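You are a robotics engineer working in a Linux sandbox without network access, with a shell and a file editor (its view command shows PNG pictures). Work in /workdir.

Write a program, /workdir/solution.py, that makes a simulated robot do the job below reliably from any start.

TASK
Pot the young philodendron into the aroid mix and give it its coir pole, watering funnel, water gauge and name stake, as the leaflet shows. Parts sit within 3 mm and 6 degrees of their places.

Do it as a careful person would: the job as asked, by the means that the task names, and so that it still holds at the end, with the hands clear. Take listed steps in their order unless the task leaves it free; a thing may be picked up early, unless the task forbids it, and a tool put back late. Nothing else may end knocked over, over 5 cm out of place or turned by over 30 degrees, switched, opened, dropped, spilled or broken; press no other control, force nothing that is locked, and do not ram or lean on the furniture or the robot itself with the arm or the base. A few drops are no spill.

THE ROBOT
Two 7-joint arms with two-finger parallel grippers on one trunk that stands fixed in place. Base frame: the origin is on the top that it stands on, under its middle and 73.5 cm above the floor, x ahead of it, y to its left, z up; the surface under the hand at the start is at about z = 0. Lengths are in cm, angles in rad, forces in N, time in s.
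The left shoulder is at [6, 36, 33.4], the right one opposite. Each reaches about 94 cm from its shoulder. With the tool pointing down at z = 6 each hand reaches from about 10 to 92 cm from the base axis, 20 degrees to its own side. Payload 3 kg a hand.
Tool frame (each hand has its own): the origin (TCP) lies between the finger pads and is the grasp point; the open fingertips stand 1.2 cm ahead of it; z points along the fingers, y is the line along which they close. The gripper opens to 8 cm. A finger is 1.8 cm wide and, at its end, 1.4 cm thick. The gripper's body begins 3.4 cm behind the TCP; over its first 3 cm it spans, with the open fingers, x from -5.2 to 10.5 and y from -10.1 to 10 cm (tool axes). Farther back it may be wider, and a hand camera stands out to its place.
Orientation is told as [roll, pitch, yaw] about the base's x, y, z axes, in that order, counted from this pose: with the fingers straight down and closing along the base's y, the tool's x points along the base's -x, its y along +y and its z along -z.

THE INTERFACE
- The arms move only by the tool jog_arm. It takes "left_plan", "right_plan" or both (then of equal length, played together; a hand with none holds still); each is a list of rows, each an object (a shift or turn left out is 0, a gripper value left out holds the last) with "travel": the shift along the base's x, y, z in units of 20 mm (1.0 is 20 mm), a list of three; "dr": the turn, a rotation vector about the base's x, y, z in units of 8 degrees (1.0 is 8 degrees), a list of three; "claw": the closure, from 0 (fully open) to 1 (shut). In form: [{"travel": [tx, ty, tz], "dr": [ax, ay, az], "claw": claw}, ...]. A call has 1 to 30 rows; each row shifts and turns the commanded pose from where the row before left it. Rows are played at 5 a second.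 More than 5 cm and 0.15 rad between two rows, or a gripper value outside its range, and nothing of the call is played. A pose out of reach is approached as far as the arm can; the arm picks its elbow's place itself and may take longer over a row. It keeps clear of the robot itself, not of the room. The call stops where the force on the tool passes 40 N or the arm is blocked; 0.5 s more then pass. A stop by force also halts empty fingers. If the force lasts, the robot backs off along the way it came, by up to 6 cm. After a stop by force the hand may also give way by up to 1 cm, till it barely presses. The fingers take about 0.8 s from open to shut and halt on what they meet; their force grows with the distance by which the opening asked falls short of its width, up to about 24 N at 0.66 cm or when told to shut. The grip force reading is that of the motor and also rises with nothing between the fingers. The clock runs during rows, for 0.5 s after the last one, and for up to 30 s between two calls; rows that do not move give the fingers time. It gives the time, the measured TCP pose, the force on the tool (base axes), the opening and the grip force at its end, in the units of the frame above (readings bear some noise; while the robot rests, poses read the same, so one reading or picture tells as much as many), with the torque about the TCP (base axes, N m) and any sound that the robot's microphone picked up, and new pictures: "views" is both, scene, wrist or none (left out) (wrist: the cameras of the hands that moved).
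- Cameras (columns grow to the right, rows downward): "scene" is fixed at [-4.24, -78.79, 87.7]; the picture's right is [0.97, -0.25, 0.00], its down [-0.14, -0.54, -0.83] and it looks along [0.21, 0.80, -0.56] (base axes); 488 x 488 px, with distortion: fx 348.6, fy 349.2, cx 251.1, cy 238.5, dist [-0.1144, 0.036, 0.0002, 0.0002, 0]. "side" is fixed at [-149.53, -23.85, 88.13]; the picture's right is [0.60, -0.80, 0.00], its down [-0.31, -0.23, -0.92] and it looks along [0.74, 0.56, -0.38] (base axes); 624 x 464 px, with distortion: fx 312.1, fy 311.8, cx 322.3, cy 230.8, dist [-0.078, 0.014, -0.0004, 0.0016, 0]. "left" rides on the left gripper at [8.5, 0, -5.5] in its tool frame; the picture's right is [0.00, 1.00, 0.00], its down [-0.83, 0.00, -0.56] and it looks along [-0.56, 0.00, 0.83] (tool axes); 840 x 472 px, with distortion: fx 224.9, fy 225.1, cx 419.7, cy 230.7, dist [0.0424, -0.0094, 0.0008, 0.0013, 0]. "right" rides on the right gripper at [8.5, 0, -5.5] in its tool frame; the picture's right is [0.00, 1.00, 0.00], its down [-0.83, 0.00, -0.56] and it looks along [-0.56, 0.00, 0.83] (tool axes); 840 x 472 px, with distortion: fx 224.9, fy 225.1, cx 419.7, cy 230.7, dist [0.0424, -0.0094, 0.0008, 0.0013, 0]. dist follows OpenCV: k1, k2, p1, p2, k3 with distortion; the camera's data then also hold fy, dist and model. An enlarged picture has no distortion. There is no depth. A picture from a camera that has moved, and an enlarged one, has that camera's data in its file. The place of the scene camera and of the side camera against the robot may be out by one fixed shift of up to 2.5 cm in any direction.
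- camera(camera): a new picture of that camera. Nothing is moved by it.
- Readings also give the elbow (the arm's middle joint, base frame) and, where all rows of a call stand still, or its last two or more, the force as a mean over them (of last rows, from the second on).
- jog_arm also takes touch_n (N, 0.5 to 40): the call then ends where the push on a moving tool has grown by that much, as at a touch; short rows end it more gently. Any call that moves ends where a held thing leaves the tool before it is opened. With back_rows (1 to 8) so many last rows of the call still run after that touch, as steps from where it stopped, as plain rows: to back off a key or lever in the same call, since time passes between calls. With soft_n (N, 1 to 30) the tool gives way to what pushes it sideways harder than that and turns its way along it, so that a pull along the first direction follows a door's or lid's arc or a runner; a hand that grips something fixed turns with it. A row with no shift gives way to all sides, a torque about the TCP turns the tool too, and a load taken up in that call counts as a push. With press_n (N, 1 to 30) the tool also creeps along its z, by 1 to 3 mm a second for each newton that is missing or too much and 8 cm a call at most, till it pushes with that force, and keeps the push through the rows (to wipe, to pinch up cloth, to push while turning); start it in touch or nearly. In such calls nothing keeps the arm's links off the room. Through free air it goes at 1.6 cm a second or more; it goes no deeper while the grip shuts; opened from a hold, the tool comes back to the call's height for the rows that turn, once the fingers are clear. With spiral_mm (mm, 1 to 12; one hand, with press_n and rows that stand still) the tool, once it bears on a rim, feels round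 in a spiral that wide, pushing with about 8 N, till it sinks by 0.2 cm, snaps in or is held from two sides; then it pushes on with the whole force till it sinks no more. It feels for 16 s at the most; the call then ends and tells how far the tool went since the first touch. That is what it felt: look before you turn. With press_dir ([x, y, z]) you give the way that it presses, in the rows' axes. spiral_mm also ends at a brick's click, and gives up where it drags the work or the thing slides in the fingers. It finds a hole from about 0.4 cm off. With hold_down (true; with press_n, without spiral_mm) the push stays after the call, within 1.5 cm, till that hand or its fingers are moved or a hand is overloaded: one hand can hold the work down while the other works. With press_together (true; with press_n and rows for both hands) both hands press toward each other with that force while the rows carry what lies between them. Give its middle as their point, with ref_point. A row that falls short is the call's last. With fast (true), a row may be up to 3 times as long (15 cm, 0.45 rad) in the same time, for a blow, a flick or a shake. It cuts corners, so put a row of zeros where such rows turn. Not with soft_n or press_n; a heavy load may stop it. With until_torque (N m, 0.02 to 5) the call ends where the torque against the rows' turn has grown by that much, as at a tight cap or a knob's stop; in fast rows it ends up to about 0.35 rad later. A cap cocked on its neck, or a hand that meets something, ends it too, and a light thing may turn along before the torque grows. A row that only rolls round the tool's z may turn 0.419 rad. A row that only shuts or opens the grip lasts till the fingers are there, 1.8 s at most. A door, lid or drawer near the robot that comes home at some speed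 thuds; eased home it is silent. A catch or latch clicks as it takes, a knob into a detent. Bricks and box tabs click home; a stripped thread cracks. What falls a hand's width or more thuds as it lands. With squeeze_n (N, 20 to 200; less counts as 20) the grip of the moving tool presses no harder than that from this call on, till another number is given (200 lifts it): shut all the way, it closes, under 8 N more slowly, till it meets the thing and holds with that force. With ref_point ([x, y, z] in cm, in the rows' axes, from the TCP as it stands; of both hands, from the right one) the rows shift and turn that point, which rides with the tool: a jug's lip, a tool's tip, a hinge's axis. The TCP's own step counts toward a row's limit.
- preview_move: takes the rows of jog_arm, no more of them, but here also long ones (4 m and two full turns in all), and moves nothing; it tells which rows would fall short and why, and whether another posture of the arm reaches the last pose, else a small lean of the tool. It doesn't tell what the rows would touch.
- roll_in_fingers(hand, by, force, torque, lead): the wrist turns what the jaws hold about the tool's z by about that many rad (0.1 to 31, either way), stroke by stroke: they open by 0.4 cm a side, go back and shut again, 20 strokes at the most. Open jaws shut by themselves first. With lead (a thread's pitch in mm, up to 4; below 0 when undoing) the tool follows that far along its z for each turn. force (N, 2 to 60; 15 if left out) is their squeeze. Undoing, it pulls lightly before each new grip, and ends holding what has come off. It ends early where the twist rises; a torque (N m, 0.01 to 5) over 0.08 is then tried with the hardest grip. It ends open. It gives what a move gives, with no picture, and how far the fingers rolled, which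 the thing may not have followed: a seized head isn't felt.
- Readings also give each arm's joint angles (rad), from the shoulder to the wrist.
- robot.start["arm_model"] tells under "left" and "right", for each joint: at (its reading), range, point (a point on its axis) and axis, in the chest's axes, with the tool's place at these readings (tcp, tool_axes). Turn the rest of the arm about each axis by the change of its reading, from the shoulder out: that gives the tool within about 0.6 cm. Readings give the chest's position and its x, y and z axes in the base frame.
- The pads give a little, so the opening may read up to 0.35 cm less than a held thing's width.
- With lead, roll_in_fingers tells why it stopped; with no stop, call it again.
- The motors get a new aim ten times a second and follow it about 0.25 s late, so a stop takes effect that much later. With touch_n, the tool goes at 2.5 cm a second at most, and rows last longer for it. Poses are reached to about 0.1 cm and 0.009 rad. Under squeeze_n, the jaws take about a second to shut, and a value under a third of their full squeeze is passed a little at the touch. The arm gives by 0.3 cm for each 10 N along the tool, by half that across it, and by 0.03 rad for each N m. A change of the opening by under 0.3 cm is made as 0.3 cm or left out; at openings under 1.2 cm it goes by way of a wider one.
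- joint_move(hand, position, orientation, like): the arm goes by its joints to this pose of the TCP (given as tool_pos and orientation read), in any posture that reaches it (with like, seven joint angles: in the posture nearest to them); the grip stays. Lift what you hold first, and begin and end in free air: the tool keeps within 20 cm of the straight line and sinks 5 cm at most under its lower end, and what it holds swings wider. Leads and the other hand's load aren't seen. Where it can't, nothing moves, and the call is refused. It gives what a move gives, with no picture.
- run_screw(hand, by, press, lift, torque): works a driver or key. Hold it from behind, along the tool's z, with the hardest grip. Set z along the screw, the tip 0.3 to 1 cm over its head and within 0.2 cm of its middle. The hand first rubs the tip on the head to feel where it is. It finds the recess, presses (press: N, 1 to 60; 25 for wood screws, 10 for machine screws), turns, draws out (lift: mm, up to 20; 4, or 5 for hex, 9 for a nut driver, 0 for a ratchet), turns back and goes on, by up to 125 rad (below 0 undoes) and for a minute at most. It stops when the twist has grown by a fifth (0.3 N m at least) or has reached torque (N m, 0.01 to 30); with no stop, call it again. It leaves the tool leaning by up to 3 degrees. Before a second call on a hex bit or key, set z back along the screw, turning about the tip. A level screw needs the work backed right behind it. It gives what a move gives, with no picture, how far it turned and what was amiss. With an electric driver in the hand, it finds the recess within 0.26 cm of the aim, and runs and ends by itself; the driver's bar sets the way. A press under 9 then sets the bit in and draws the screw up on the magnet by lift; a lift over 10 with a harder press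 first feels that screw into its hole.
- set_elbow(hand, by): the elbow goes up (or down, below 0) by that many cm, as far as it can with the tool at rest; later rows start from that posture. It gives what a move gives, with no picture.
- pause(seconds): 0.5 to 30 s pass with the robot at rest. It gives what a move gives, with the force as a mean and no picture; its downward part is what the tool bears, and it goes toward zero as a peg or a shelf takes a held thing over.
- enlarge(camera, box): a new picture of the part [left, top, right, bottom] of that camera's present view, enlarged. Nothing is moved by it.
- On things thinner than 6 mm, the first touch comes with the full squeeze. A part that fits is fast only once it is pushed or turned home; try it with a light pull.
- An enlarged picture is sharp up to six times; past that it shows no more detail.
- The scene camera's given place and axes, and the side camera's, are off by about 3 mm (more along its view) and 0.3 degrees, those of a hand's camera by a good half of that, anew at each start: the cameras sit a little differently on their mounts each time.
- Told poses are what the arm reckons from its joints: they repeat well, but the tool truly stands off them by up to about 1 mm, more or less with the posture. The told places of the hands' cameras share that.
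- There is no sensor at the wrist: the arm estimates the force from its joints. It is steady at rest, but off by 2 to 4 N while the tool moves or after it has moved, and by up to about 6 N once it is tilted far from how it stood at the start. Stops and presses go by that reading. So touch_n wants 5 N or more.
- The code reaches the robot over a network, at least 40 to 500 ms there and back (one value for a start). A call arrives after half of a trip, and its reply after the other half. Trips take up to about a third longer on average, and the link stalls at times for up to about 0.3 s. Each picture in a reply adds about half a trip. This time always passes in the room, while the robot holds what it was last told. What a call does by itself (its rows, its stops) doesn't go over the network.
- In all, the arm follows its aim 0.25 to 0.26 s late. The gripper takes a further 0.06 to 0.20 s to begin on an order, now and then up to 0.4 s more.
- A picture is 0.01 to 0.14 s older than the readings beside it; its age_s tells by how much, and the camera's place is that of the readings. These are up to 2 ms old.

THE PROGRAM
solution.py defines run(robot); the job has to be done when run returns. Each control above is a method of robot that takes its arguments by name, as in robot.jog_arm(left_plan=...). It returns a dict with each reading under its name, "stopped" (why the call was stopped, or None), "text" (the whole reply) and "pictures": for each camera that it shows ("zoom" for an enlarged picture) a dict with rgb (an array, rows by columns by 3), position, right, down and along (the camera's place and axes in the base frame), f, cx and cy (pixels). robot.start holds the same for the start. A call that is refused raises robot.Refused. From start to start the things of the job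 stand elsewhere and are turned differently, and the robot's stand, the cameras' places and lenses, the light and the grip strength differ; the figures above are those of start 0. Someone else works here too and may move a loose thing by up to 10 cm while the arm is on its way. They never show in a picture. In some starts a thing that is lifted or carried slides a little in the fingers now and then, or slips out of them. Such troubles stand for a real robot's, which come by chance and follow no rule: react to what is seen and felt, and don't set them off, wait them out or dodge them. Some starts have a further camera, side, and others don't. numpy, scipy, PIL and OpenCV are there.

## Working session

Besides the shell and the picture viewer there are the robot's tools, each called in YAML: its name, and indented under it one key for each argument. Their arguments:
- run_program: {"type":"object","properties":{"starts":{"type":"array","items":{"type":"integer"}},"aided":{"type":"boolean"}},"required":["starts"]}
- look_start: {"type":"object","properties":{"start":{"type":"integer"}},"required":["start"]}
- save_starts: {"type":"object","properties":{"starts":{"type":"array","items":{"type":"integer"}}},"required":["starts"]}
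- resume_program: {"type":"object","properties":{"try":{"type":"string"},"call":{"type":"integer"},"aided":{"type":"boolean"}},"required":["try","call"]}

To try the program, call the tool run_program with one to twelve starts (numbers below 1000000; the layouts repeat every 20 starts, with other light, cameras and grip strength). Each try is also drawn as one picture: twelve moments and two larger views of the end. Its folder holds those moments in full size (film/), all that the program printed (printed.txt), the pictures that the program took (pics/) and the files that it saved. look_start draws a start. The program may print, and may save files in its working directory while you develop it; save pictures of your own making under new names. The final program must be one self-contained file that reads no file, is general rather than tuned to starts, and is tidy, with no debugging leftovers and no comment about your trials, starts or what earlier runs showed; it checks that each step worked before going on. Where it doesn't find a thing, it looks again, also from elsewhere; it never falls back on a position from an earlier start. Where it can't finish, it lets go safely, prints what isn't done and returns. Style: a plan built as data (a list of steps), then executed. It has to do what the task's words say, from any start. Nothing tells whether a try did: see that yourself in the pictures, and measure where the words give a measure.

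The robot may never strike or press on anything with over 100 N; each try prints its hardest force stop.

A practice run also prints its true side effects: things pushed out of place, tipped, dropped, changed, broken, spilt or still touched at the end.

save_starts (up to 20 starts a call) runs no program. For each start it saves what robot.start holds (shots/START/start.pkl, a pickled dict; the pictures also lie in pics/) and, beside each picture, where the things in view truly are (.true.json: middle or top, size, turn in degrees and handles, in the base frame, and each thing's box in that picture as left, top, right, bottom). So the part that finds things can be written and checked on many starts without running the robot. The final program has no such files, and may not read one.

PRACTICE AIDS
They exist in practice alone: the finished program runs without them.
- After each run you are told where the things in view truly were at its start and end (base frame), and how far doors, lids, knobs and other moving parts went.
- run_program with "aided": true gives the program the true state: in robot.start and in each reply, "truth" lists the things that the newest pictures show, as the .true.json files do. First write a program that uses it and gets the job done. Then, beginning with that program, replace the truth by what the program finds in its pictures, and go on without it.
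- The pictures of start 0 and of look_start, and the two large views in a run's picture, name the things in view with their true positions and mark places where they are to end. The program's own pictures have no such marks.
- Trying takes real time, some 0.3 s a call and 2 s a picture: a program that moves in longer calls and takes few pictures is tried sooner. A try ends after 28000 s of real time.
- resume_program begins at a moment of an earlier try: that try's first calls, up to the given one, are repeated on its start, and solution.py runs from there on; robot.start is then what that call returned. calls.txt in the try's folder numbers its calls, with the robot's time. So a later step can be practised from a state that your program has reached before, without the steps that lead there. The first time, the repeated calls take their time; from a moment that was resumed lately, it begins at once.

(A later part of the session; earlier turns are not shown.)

```bash
cd /workdir; ls; ls dev runs shots; cat dev/base.py; cat dev/geo.py; cat dev/mont.py
```

```text
dev
pics
runs
shots
solution.py
start0
view
dev:
base.py
geo.py
m0.npy
mont.py

runs:
003_start0
004_start0
005_start0
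006_start18
007_start15
008_start15
009_start15
010_start6
011_start4

shots:
0
1
10
11
12
13
14
15
16
17
18
19
2
3
4
5
6
7
8
9
import math, pickle
import numpy as np, cv2
from scipy.spatial.transform import Rotation as Rot
DOWN = np.diag([-1.0, 1.0, -1.0])
def rot(rpy): return Rot.from_euler('xyz', rpy).as_matrix() @ DOWN
class R:
    def __init__(s, robot):
        s.r = robot; s.last = robot.start; s.n = 0
    def pose(s, h):
        return np.array(s.last[h+'_tool_pos'], float), rot(s.last[h+'_orientation'])
    def rows(s, h, p, Rm, step=3.0, claw=None):
        p0, R0 = s.pose(h)
        d = np.array(p, float) - p0
        w = Rot.from_matrix(Rm @ R0.T).as_rotvec()
        n = max(1, int(math.ceil(max(np.linalg.norm(d)/step, np.linalg.norm(w)/0.12))))
        row = {'travel': list(d/n/2), 'dr': list(np.degrees(w)/n/8)}
        if claw is not None: row['claw'] = claw
        return [dict(row) for _ in range(n)]
    def go(s, h, p, rpy=(0,0,0), step=3.0, claw=None, **kw):
        Rm = rot(rpy) if np.size(rpy) == 3 else rpy
        rows = s.rows(h, p, Rm, step, claw)
        for i in range(0, len(rows), 30):
            s.last = s.r.jog_arm(**{h+'_plan': rows[i:i+30]}, **kw)
            if s.last['stopped']:
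                print('stopped', s.last['stopped'][:70]); break
        print(h, s.last[h+'_tool_pos'], s.last[h+'_force'], s.last[h+'_gripper_width'])
        return s.last
    def claw(s, h, c, n=1, **kw):
        s.last = s.r.jog_arm(**{h+'_plan': [{'claw': c}]*n}, **kw)
        print(h, 'claw', s.last[h+'_gripper_width'], s.last[h+'_grasp_force'], s.last[h+'_force'], s.last['stopped'])
        return s.last
    def save(s, name, pic):
        cv2.imwrite(name+'.png', pic['rgb'][..., ::-1])
        pickle.dump(pic, open(name+'.pkl', 'wb'))
    def cam(s, c, name):
        o = s.r.camera(camera=c); s.save(name, o['pictures'][c]); return o
    def zoom(s, c, box, name):
        o = s.r.enlarge(camera=c, box=[int(b) for b in box]); s.save(name, o['pictures']['zoom']); return o
def project(pic, P):
    P = np.atleast_2d(np.array(P, float)) - pic['position']
    z = P @ pic['along']; x = P @ pic['right']/z; y = P @ pic['down']/z
    if 'dist' in pic:
        k1,k2,p1,p2,k3 = pic['dist']; r2 = x*x+y*y; g = 1+k1*r2+k2*r2*r2+k3*r2**3
        x, y = x*g+2*p1*x*y+p2*(r2+2*x*x), y*g+p1*(r2+2*y*y)+2*p2*x*y
    return np.stack([pic['f']*x+pic['cx'], pic.get('fy', pic['f'])*y+pic['cy']], -1)
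def zoom_at(r, c, P, rad, name):
    pic = r.cam(c, name+'_full')['pictures'][c]
    u = project(pic, P)[0]
    s = pic['f']*rad/np.dot(np.array(P)-pic['position'], pic['along'])
    s = max(s, 39)
    b = [max(0,u[0]-s*1.77), max(0,u[1]-s), min(840,u[0]+s*1.77), min(472,u[1]+s)]
    return r.zoom(c, b, name)
CAM = np.array([8.5,0,-5.5])
def cam_go(r, h, C, rpy):
    Rm = rot(rpy)
    return r.go(h, np.array(C,float) - Rm@CAM, rpy)
def tilted(az, th, flip=False):
    """hand stands toward azimuth az from the TCP, th from vertical; camera on the upper side unless flip"""
    z = -np.array([math.cos(az)*math.sin(th), math.sin(az)*math.sin(th), math.cos(th)])
    x = np.array([-math.cos(az)*math.cos(th), -math.sin(az)*math.cos(th), math.sin(th)])
    if flip: x = -x
    return np.stack([x, np.cross(z, x), z], 1)
def tr(o, name):
    return [t for t in o.get('truth', []) if name in t['name']]
import pickle, numpy as np, cv2
from scipy.optimize import least_squares
np.set_printoptions(precision=3, suppress=True, linewidth=160)
exec(open('/workdir/dev/base.py').read())
def L(f): return pickle.load(open(f+'.pkl','rb'))
def ray(pic, u, v):
    x=(u-pic['cx'])/pic['f']; y=(v-pic['cy'])/pic.get('fy',pic['f'])
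    if 'dist' in pic:
        x,y=cv2.undistortPoints(np.array([[[x,y]]],float),np.eye(3),np.array(pic['dist']))[0,0]
    d=pic['along']+x*pic['right']+y*pic['down']; return d/np.linalg.norm(d)
def onz(pic,u,v,z):
    d=ray(pic,u,v); return pic['position']+d*(z-pic['position'][2])/d[2]
def tri(obs):
    A=np.zeros((3,3)); b=np.zeros(3)
    for pic,u,v in obs:
        d=ray(pic,u,v); M=np.eye(3)-np.outer(d,d); A+=M; b+=M@pic['position']
    P=np.linalg.solve(A,b)
    return P,[float(np.round(np.linalg.norm(project(pic,P)[0]-[u,v]),1)) for pic,u,v in obs]
def circ(c,r,n=120):
    a=np.linspace(0,2*np.pi,n,endpoint=False); return np.stack([c[0]+r*np.cos(a),c[1]+r*np.sin(a),np.full(n,c[2])],1)
def draw(pic,pts,im=None,col=(0,255,255),s=1):
    if im is None: im=cv2.resize(pic['rgb'][...,::-1].copy(),None,fx=s,fy=s,interpolation=cv2.INTER_CUBIC)
    for u in project(pic,pts): cv2.circle(im,(int(((u[0]+.5)*s-.5)*16),int(((u[1]+.5)*s-.5)*16)),10,col,-1,cv2.LINE_AA,4)
    return im
def fixcam(pic, m):
    A=np.stack([pic['right'],pic['down'],pic['along']],1)
    B=A@Rot.from_rotvec(m[3:6]).as_matrix()
    q=dict(pic); q.update(position=pic['position']+A@m[:3], right=B[:,0], down=B[:,1], along=B[:,2]); return q
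import sys,cv2,numpy as np
# usage: mont.py out cols [scale=..] files...
out=sys.argv[1]; cols=int(sys.argv[2]); fs=sys.argv[3:]; sc=1.0
if fs[0].startswith('scale='): sc=float(fs[0][6:]); fs=fs[1:]
ims=[cv2.imread(f) for f in fs]
ims=[cv2.resize(i,None,fx=sc,fy=sc,interpolation=cv2.INTER_AREA if sc<1 else cv2.INTER_CUBIC) for i in ims]
h=max(i.shape[0] for i in ims); w=max(i.shape[1] for i in ims)
rows=(len(ims)+cols-1)//cols
M=np.zeros((rows*h,cols*w,3),np.uint8)
for k,(i,f) in enumerate(zip(ims,fs)):
    M[k//cols*h:k//cols*h+i.shape[0],k%cols*w:k%cols*w+i.shape[1]]=i
    cv2.putText(M,'/'.join(f.split('/')[-2:])[-40:],(k%cols*w+3,k//cols*h+13),0,0.45,(0,255,255),1)
cv2.imwrite(out,M)
```

```bash
cd /workdir; cat solution.py | tail -80; ls shots/0 shots/0/pics; cat shots/0/pics/*left.true.json | head -150
```

```text
    def __init__(s, robot):
        s.r = robot; s.last = robot.start; s.n = 0
    def pose(s, h):
        return np.array(s.last[h+'_tool_pos'], float), rot(s.last[h+'_orientation'])
    def rows(s, h, p, Rm, step=3.0, claw=None):
        p0, R0 = s.pose(h)
        d = np.array(p, float) - p0
        w = Rot.from_matrix(Rm @ R0.T).as_rotvec()
        n = max(1, int(math.ceil(max(np.linalg.norm(d)/step, np.linalg.norm(w)/0.12))))
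        row = {'travel': list(d/n/2), 'dr': list(np.degrees(w)/n/8)}
        if claw is not None: row['claw'] = claw
        return [dict(row) for _ in range(n)]
    def go(s, h, p, rpy=(0,0,0), step=3.0, claw=None, **kw):
        Rm = rot(rpy) if np.size(rpy) == 3 else rpy
        rows = s.rows(h, p, Rm, step, claw)
        for i in range(0, len(rows), 30):
            s.last = s.r.jog_arm(**{h+'_plan': rows[i:i+30]}, **kw)
            if s.last['stopped']:
                print('stopped', s.last['stopped'][:70]); break
        print(h, s.last[h+'_tool_pos'], s.last[h+'_force'], s.last[h+'_gripper_width'])
        return s.last
    def claw(s, h, c, n=1, **kw):
        s.last = s.r.jog_arm(**{h+'_plan': [{'claw': c}]*n}, **kw)
        print(h, 'claw', s.last[h+'_gripper_width'], s.last[h+'_grasp_force'], s.last[h+'_force'], s.last['stopped'])
        return s.last
    def save(s, name, pic):
        cv2.imwrite(name+'.png', pic['rgb'][..., ::-1])
        pickle.dump(pic, open(name+'.pkl', 'wb'))
    def cam(s, c, name):
        o = s.r.camera(camera=c); s.save(name, o['pictures'][c]); return o
    def zoom(s, c, box, name):
        o = s.r.enlarge(camera=c, box=[int(b) for b in box]); s.save(name, o['pictures']['zoom']); return o
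def project(pic, P):
    P = np.atleast_2d(np.array(P, float)) - pic['position']
    z = P @ pic['along']; x = P @ pic['right']/z; y = P @ pic['down']/z
    if 'dist' in pic:
        k1,k2,p1,p2,k3 = pic['dist']; r2 = x*x+y*y; g = 1+k1*r2+k2*r2*r2+k3*r2**3
        x, y = x*g+2*p1*x*y+p2*(r2+2*x*x), y*g+p1*(r2+2*y*y)+2*p2*x*y
    return np.stack([pic['f']*x+pic['cx'], pic.get('fy', pic['f'])*y+pic['cy']], -1)
def zoom_at(r, c, P, rad, name):
    pic = r.cam(c, name+'_full')['pictures'][c]
    u = project(pic, P)[0]
    s = pic['f']*rad/np.dot(np.array(P)-pic['position'], pic['along'])
    s = max(s, 39)
    b = [max(0,u[0]-s*1.77), max(0,u[1]-s), min(840,u[0]+s*1.77), min(472,u[1]+s)]
    return r.zoom(c, b, name)
CAM = np.array([8.5,0,-5.5])
def cam_go(r, h, C, rpy):
    Rm = rot(rpy)
    return r.go(h, np.array(C,float) - Rm@CAM, rpy)
def tilted(az, th, flip=False):
    """hand stands toward azimuth az from the TCP, th from vertical; camera on the upper side unless flip"""
    z = -np.array([math.cos(az)*math.sin(th), math.sin(az)*math.sin(th), math.cos(th)])
    x = np.array([-math.cos(az)*math.cos(th), -math.sin(az)*math.cos(th), math.sin(th)])
    if flip: x = -x
    return np.stack([x, np.cross(z, x), z], 1)
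def tr(o, name):
    return [t for t in o.get('truth', []) if name in t['name']]
np.set_printoptions(precision=3, suppress=True, linewidth=160)
def run(robot):
    r = R(robot)
    for h,sg,mount in (('left',1,[8.5,0,-5.5]),('right',-1,[8.52,0,-5.34])):
        Rm=tilted(0.3*sg,0.3)
        r.go(h,[40,10*sg,30],Rm)
        def show(tag,o):
            s=f"{tag:8s} {o.get(h+'_tool_pos')} {o.get(h+'_orientation')} {o.get(h+'_force')}"
            if h in o['pictures']:
                p=o['pictures'][h]; A=np.stack([p['right'],p['down'],p['along']],1)
                t=math.radians(34.2); M=np.array([[0,-math.cos(t),-math.sin(t)],[1,0,0],[0,-math.sin(t),math.cos(t)]])
                Rt=A@M.T; s+=f" | cam {p['position']-Rt@mount} {Rot.from_matrix(Rt@DOWN).as_euler('xyz')}"
            print(s)
        show('cam',robot.camera(camera=h)); show('cam',robot.camera(camera=h))
        show('pause',robot.pause(seconds=0.5)); show('pause',robot.pause(seconds=1))
        for d in ([.1,0,0],[.1,0,0],[-.1,0,0],[-.1,0,0],[0,.1,0],[0,-.05,0],[0,0,0],[0,0,0],[0,0,-2],[0,0,2]):
            show(str(d),robot.jog_arm(**{h+'_plan':[{'travel':[x/2 for x in d]}]},views='wrist'))
        show('cam',robot.camera(camera=h))
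        r.go(h,[40,40*sg,38])
    print(robot.camera(camera='left')['text'])
    print(robot.preview_move(left_plan=[{'travel':[0,0,-1]}]))
    print(robot.jog_arm(left_plan=[{'travel':[0,0,-1]}]).keys())
shots/0:
pics
start.pkl

shots/0/pics:
000_left.json
000_left.png
000_left.true.json
000_right.json
000_right.png
000_right.true.json
000_scene.json
000_scene.png
000_scene.true.json
000_side.json
000_side.png
000_side.true.json
{"time_s": 0.0, "things": [{"name": "young philodendron", "centre": [38.5, 20.4, 8.5], "size": [10.1, 8.1, 15.2], "yaw": 165.0, "tilt": 0, "foot_top_z": [0.9, 16.1], "box": [404, -26, 443, 6]}, {"name": "coir pole section", "centre": [36.5, -17.2, 5.4], "size": [4.2, 4.2, 9.0], "yaw": 131.0, "tilt": 0, "foot_top_z": [0.9, 9.9]}, {"name": "coir pole section", "centre": [48.5, -24.5, 5.4], "size": [4.2, 4.2, 9.0], "yaw": 71.0, "tilt": 0, "foot_top_z": [0.9, 9.9], "box": [-22, 62, 90, 117]}, {"name": "coir pole section", "centre": [49.0, -4.8, 5.4], "size": [4.2, 4.2, 9.0], "yaw": -92.0, "tilt": 0, "foot_top_z": [0.9, 9.9], "box": [157, 68, 251, 120]}, {"name": "watering funnel", "centre": [38.8, -30.0, 3.3], "size": [5.2, 5.2, 4.8], "yaw": -170.0, "tilt": 0, "foot_top_z": [0.9, 5.7]}, {"name": "water gauge", "centre": [48.5, 39.6, 4.8], "size": [2.0, 2.0, 7.8], "yaw": -157.0, "tilt": 0, "foot_top_z": [0.9, 8.7], "box": [584, 76, 648, 100]}, {"name": "bamboo name stake", "centre": [43.1, 33.5, 4.9], "size": [3.6, 0.4, 7.1], "yaw": -90.0, "tilt": 2, "foot_top_z": [1.3, 8.4], "box": [559, 10, 620, 26]}, {"name": "leaflet", "centre": [66.2, 7.3, 13.3], "size": [42.0, 19.3, 26.5], "yaw": -91.0, "tilt": 0, "foot_top_z": [0.0, 26.5], "box": [47, 150, 526, 411]}, {"name": "glazed planter", "centre": [35.0, 3.5, 6.4], "size": [15.0, 15.0, 11.0], "yaw": -90.0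, "tilt": 0, "foot_top_z": [0.9, 11.9], "box": [153, -27, 318, 12]}, {"name": "work board", "centre": [36.2, 3.5, 1.8], "size": [88.0, 32.5, 3.5], "yaw": -90.0, "tilt": 0, "foot_top_z": [0.0, 3.5], "box": [-23, -28, 710, 124]}]}
```

```bash
cd /workdir; python dev/mont.py view/a.png 2 runs/004_start0/pl_top.png runs/004_start0/gs_top.png runs/004_start0/r_top.png runs/004_start0/pole_obl.png runs/004_start0/funnel_obl.png runs/004_start0/gauge_obl.png; ls runs/004_start0 runs/005_start0 runs/010_start6; python - <<'E'
import pickle
s=pickle.load(open('/workdir/shots/0/start.pkl','rb'))
print(s.keys()); print(s['arm_model'])
E
```

```text
runs/004_start0:
above.pkl
above.png
above_full.pkl
above_full.png
calls.txt
film
film.png
final.pkl
final.png
final_full.pkl
final_full.png
funnel_obl.pkl
funnel_obl.png
funnel_obl_full.pkl
funnel_obl_full.png
gauge_obl.pkl
gauge_obl.png
gauge_obl2.pkl
gauge_obl2.png
gauge_obl2_full.pkl
gauge_obl2_full.png
gauge_obl_full.pkl
gauge_obl_full.png
gs_top.pkl
gs_top.png
gs_top_full.pkl
gs_top_full.png
pics
pl_obl.pkl
pl_obl.png
pl_obl2.pkl
pl_obl2.png
pl_obl2_full.pkl
pl_obl2_full.png
pl_obl_full.pkl
pl_obl_full.png
pl_top.pkl
pl_top.png
pl_top_full.pkl
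pl_top_full.png
plant_obl.pkl
plant_obl.png
plant_obl2.pkl
plant_obl2.png
plant_obl2_full.pkl
plant_obl2_full.png
plant_obl_full.pkl
plant_obl_full.png
plant_top.pkl
plant_top.png
plant_top_full.pkl
plant_top_full.png
pole_obl.pkl
pole_obl.png
pole_obl_full.pkl
pole_obl_full.png
printed.txt
r_top.pkl
r_top.png
r_top_full.pkl
r_top_full.png
solution.py
stake_obl.pkl
stake_obl.png
stake_obl2.pkl
stake_obl2.png
stake_obl2_full.pkl
stake_obl2_full.png
stake_obl_full.pkl
stake_obl_full.png

runs/005_start0:
calls.txt
film
film.png
grip0.pkl
grip0.png
grip0_full.pkl
grip0_full.png
grip1.pkl
grip1.png
grip1_full.pkl
grip1_full.png
grip2.pkl
grip2.png
grip2_full.pkl
grip2_full.png
grip3.pkl
grip3.png
grip3_full.pkl
grip3_full.png
grip_full.pkl
grip_full.png
pics
plant0.pkl
plant0.png
plant0_full.pkl
plant0_full.png
plant1.pkl
plant1.png
plant1_full.pkl
plant1_full.png
plant2.pkl
plant2.png
plant2_full.pkl
plant2_full.png
plant3.pkl
plant3.png
plant3_full.pkl
plant3_full.png
plant4.pkl
plant4.png
plant4_full.pkl
plant4_full.png
plant5.pkl
plant5.png
plant5_full.pkl
plant5_full.png
plant6.pkl
plant6.png
plant6_full.pkl
plant6_full.png
plant7.pkl
plant7.png
plant7_full.pkl
plant7_full.png
plant8.pkl
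plant8.png
plant8_full.pkl
plant8_full.png
printed.txt
solution.py

runs/010_start6:
a00.pkl
a00.png
a01.pkl
a01.png
a02.pkl
a02.png
a03.pkl
a03.png
a10.pkl
a10.png
a11.pkl
a11.png
a12.pkl
a12.png
a13.pkl
a13.png
a20.pkl
a20.png
a21.pkl
a21.png
a22.pkl
a22.png
a23.pkl
a23.png
a30.pkl
a30.png
a31.pkl
a31.png
a32.pkl
a32.png
a33.pkl
a33.png
calls.txt
end.pkl
end.png
film
film.png
pics
printed.txt
solution.py
dict_keys(['stopped', 'text', 'time', 'left_tool_pos', 'left_orientation', 'left_force', 'left_ft_torque', 'left_gripper_width', 'left_grasp_force', 'left_joint angles', 'left_elbow', 'right_tool_pos', 'right_orientation', 'right_force', 'right_ft_torque', 'right_gripper_width', 'right_grasp_force', 'right_joint angles', 'right_elbow', 'chest position', 'chest axes', 'pictures', 'arm_model'])
{'left': {'at': [0.24714, -0.01379, 0.08255, 2.20138, 0.00157, 0.95312, 0.32952], 'range': [[-2.86234, 2.86234], [-1.72788, 1.72788], [-2.86234, 2.86234], [0.10472, 3.03687], [-2.86234, 2.86234], [-0.57596, 3.12414], [-3.64774, 2.07694]], 'point': [[6.0, 36.0, 0.0], [6.0, 36.0, 0.0], [5.58, 36.11, 31.6], [13.38, 33.44, 31.71], [47.54, 21.77, 16.23], [47.54, 21.77, 16.23], [55.88, 18.92, 5.54]], 'axis': [[0.0, 0.0, -1.0], [0.2447, 0.9696, 0.0], [0.0133, -0.0034, -0.9999], [0.3237, 0.9462, 0.0011], [-0.772, 0.2634, 0.5785], [0.3229, 0.9464, -0.0001], [-0.0008, 0.0004, 1.0]], 'slides': [False, False, False, False, False, False, False], 'tcp': [55.89, 18.92, -4.46], 'tool_axes': [[-1.0, -0.0007, -0.0008], [-0.0007, 1.0, -0.0004], [0.0008, -0.0004, -1.0]]}, 'right': {'at': [0.26372, -0.10228, 0.07889, 2.0663, 0.00977, 1.17722, 0.33737], 'range': [[-2.86234, 2.86234], [-1.72788, 1.72788], [-2.86234, 2.86234], [0.10472, 3.03687], [-2.86234, 2.86234], [-0.57596, 3.12414], [-3.64774, 2.07694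]], 'point': [[6.0, -36.0, 0.0], [6.0, -36.0, 0.0], [2.89, -36.84, 31.44], [10.62, -34.08, 32.28], [47.03, -21.18, 25.17], [47.03, -21.18, 25.17], [55.32, -18.24, 14.47]], 'axis': [[0.0, 0.0, 1.0], [-0.2606, 0.9654, 0.0], [-0.0985, -0.0266, 0.9948], [-0.3355, 0.942, -0.008], [0.8711, 0.3069, -0.3834], [-0.332, 0.9433, 0.0009], [-0.0003, 0.0009, -1.0]], 'slides': [False, False, False, False, False, False, False], 'tcp': [55.32, -18.24, 4.47], 'tool_axes': [[-1.0, -0.001, 0.0003], [-0.001, 1.0, 0.0009], [-0.0003, 0.0009, -1.0]]}}
```

View /workdir/view/a.png

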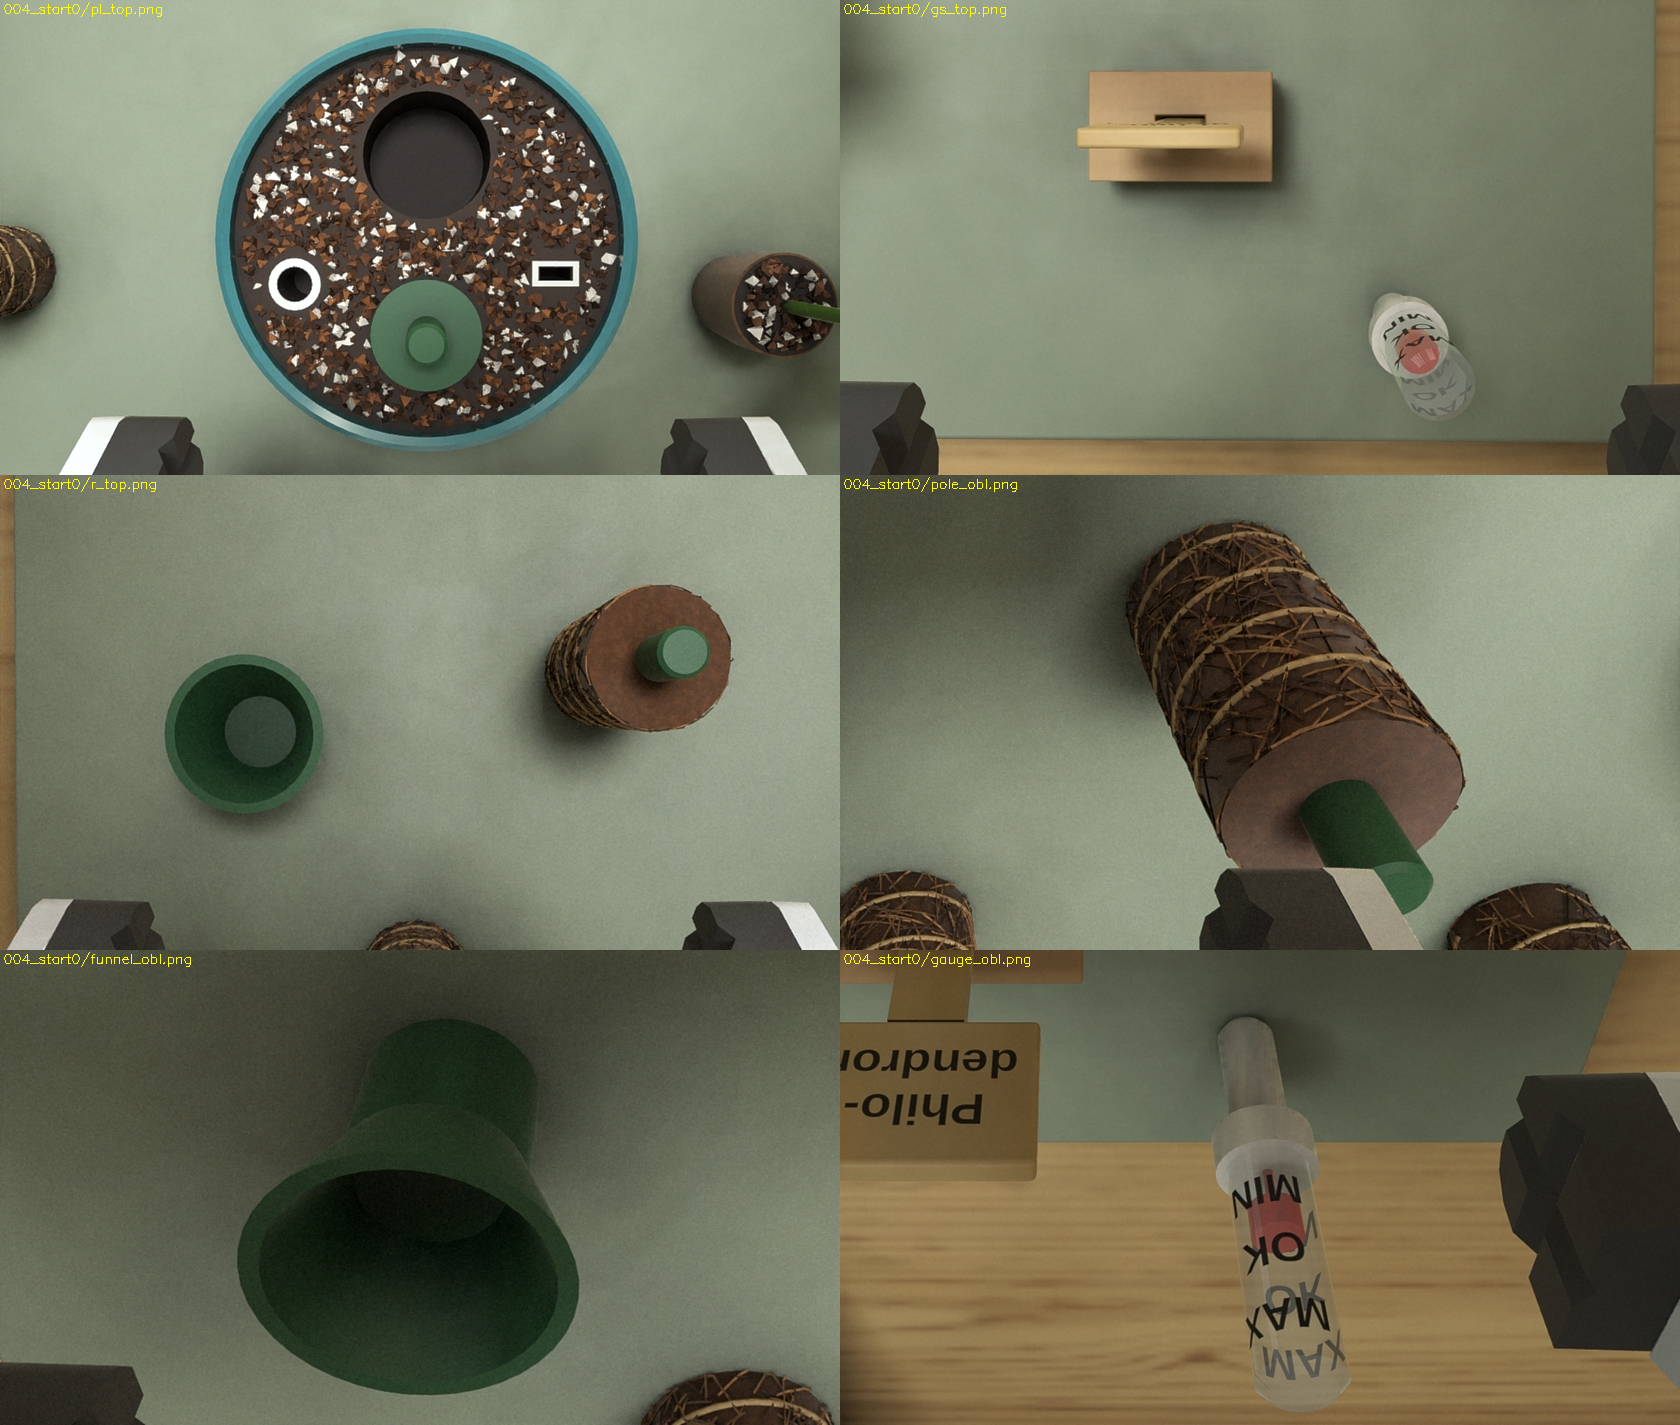

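```bash
cd /workdir; df -h . | tail -1; ls runs/010_start6/pics | head -8; cat runs/010_start6/pics/$(ls runs/010_start6/pics | grep zoom.json | head -1); echo; head -12 runs/010_start6/calls.txt | cut -c1-200; du -sh runs/*; python dev/mont.py view/a.png 3 scale=0.66 runs/005_start0/plant0.png runs/005_start0/plant2.png runs/005_start0/plant4.png runs/010_start6/a00.png runs/010_start6/a01.png runs/010_start6/a02.png runs/010_start6/a03.png runs/004_start0/stake_obl.png runs/004_start0/plant_top.png
```

```text
/dev/vda        252G  1.9G   80G   3% /
000_left.json
000_left.png
000_right.json
000_right.png
000_scene.json
000_scene.png
000_side.json
000_side.png

1 1.8 s jog_arm
2 4.2 s jog_arm
3 5.9 s jog_arm
4 6.0 s camera
5 7.6 s jog_arm
6 9.1 s jog_arm
7 9.2 s camera
8 9.3 s camera
9 11.5 s jog_arm
10 11.6 s camera
11 13.6 s jog_arm
12 13.6 s camera
35M	runs/003_start0
74M	runs/004_start0
65M	runs/005_start0
22M	runs/006_start18
45M	runs/007_start15
30M	runs/008_start15
38M	runs/009_start15
55M	runs/010_start6
20M	runs/011_start4cat: runs/010_start6/pics/: Is a directory
```

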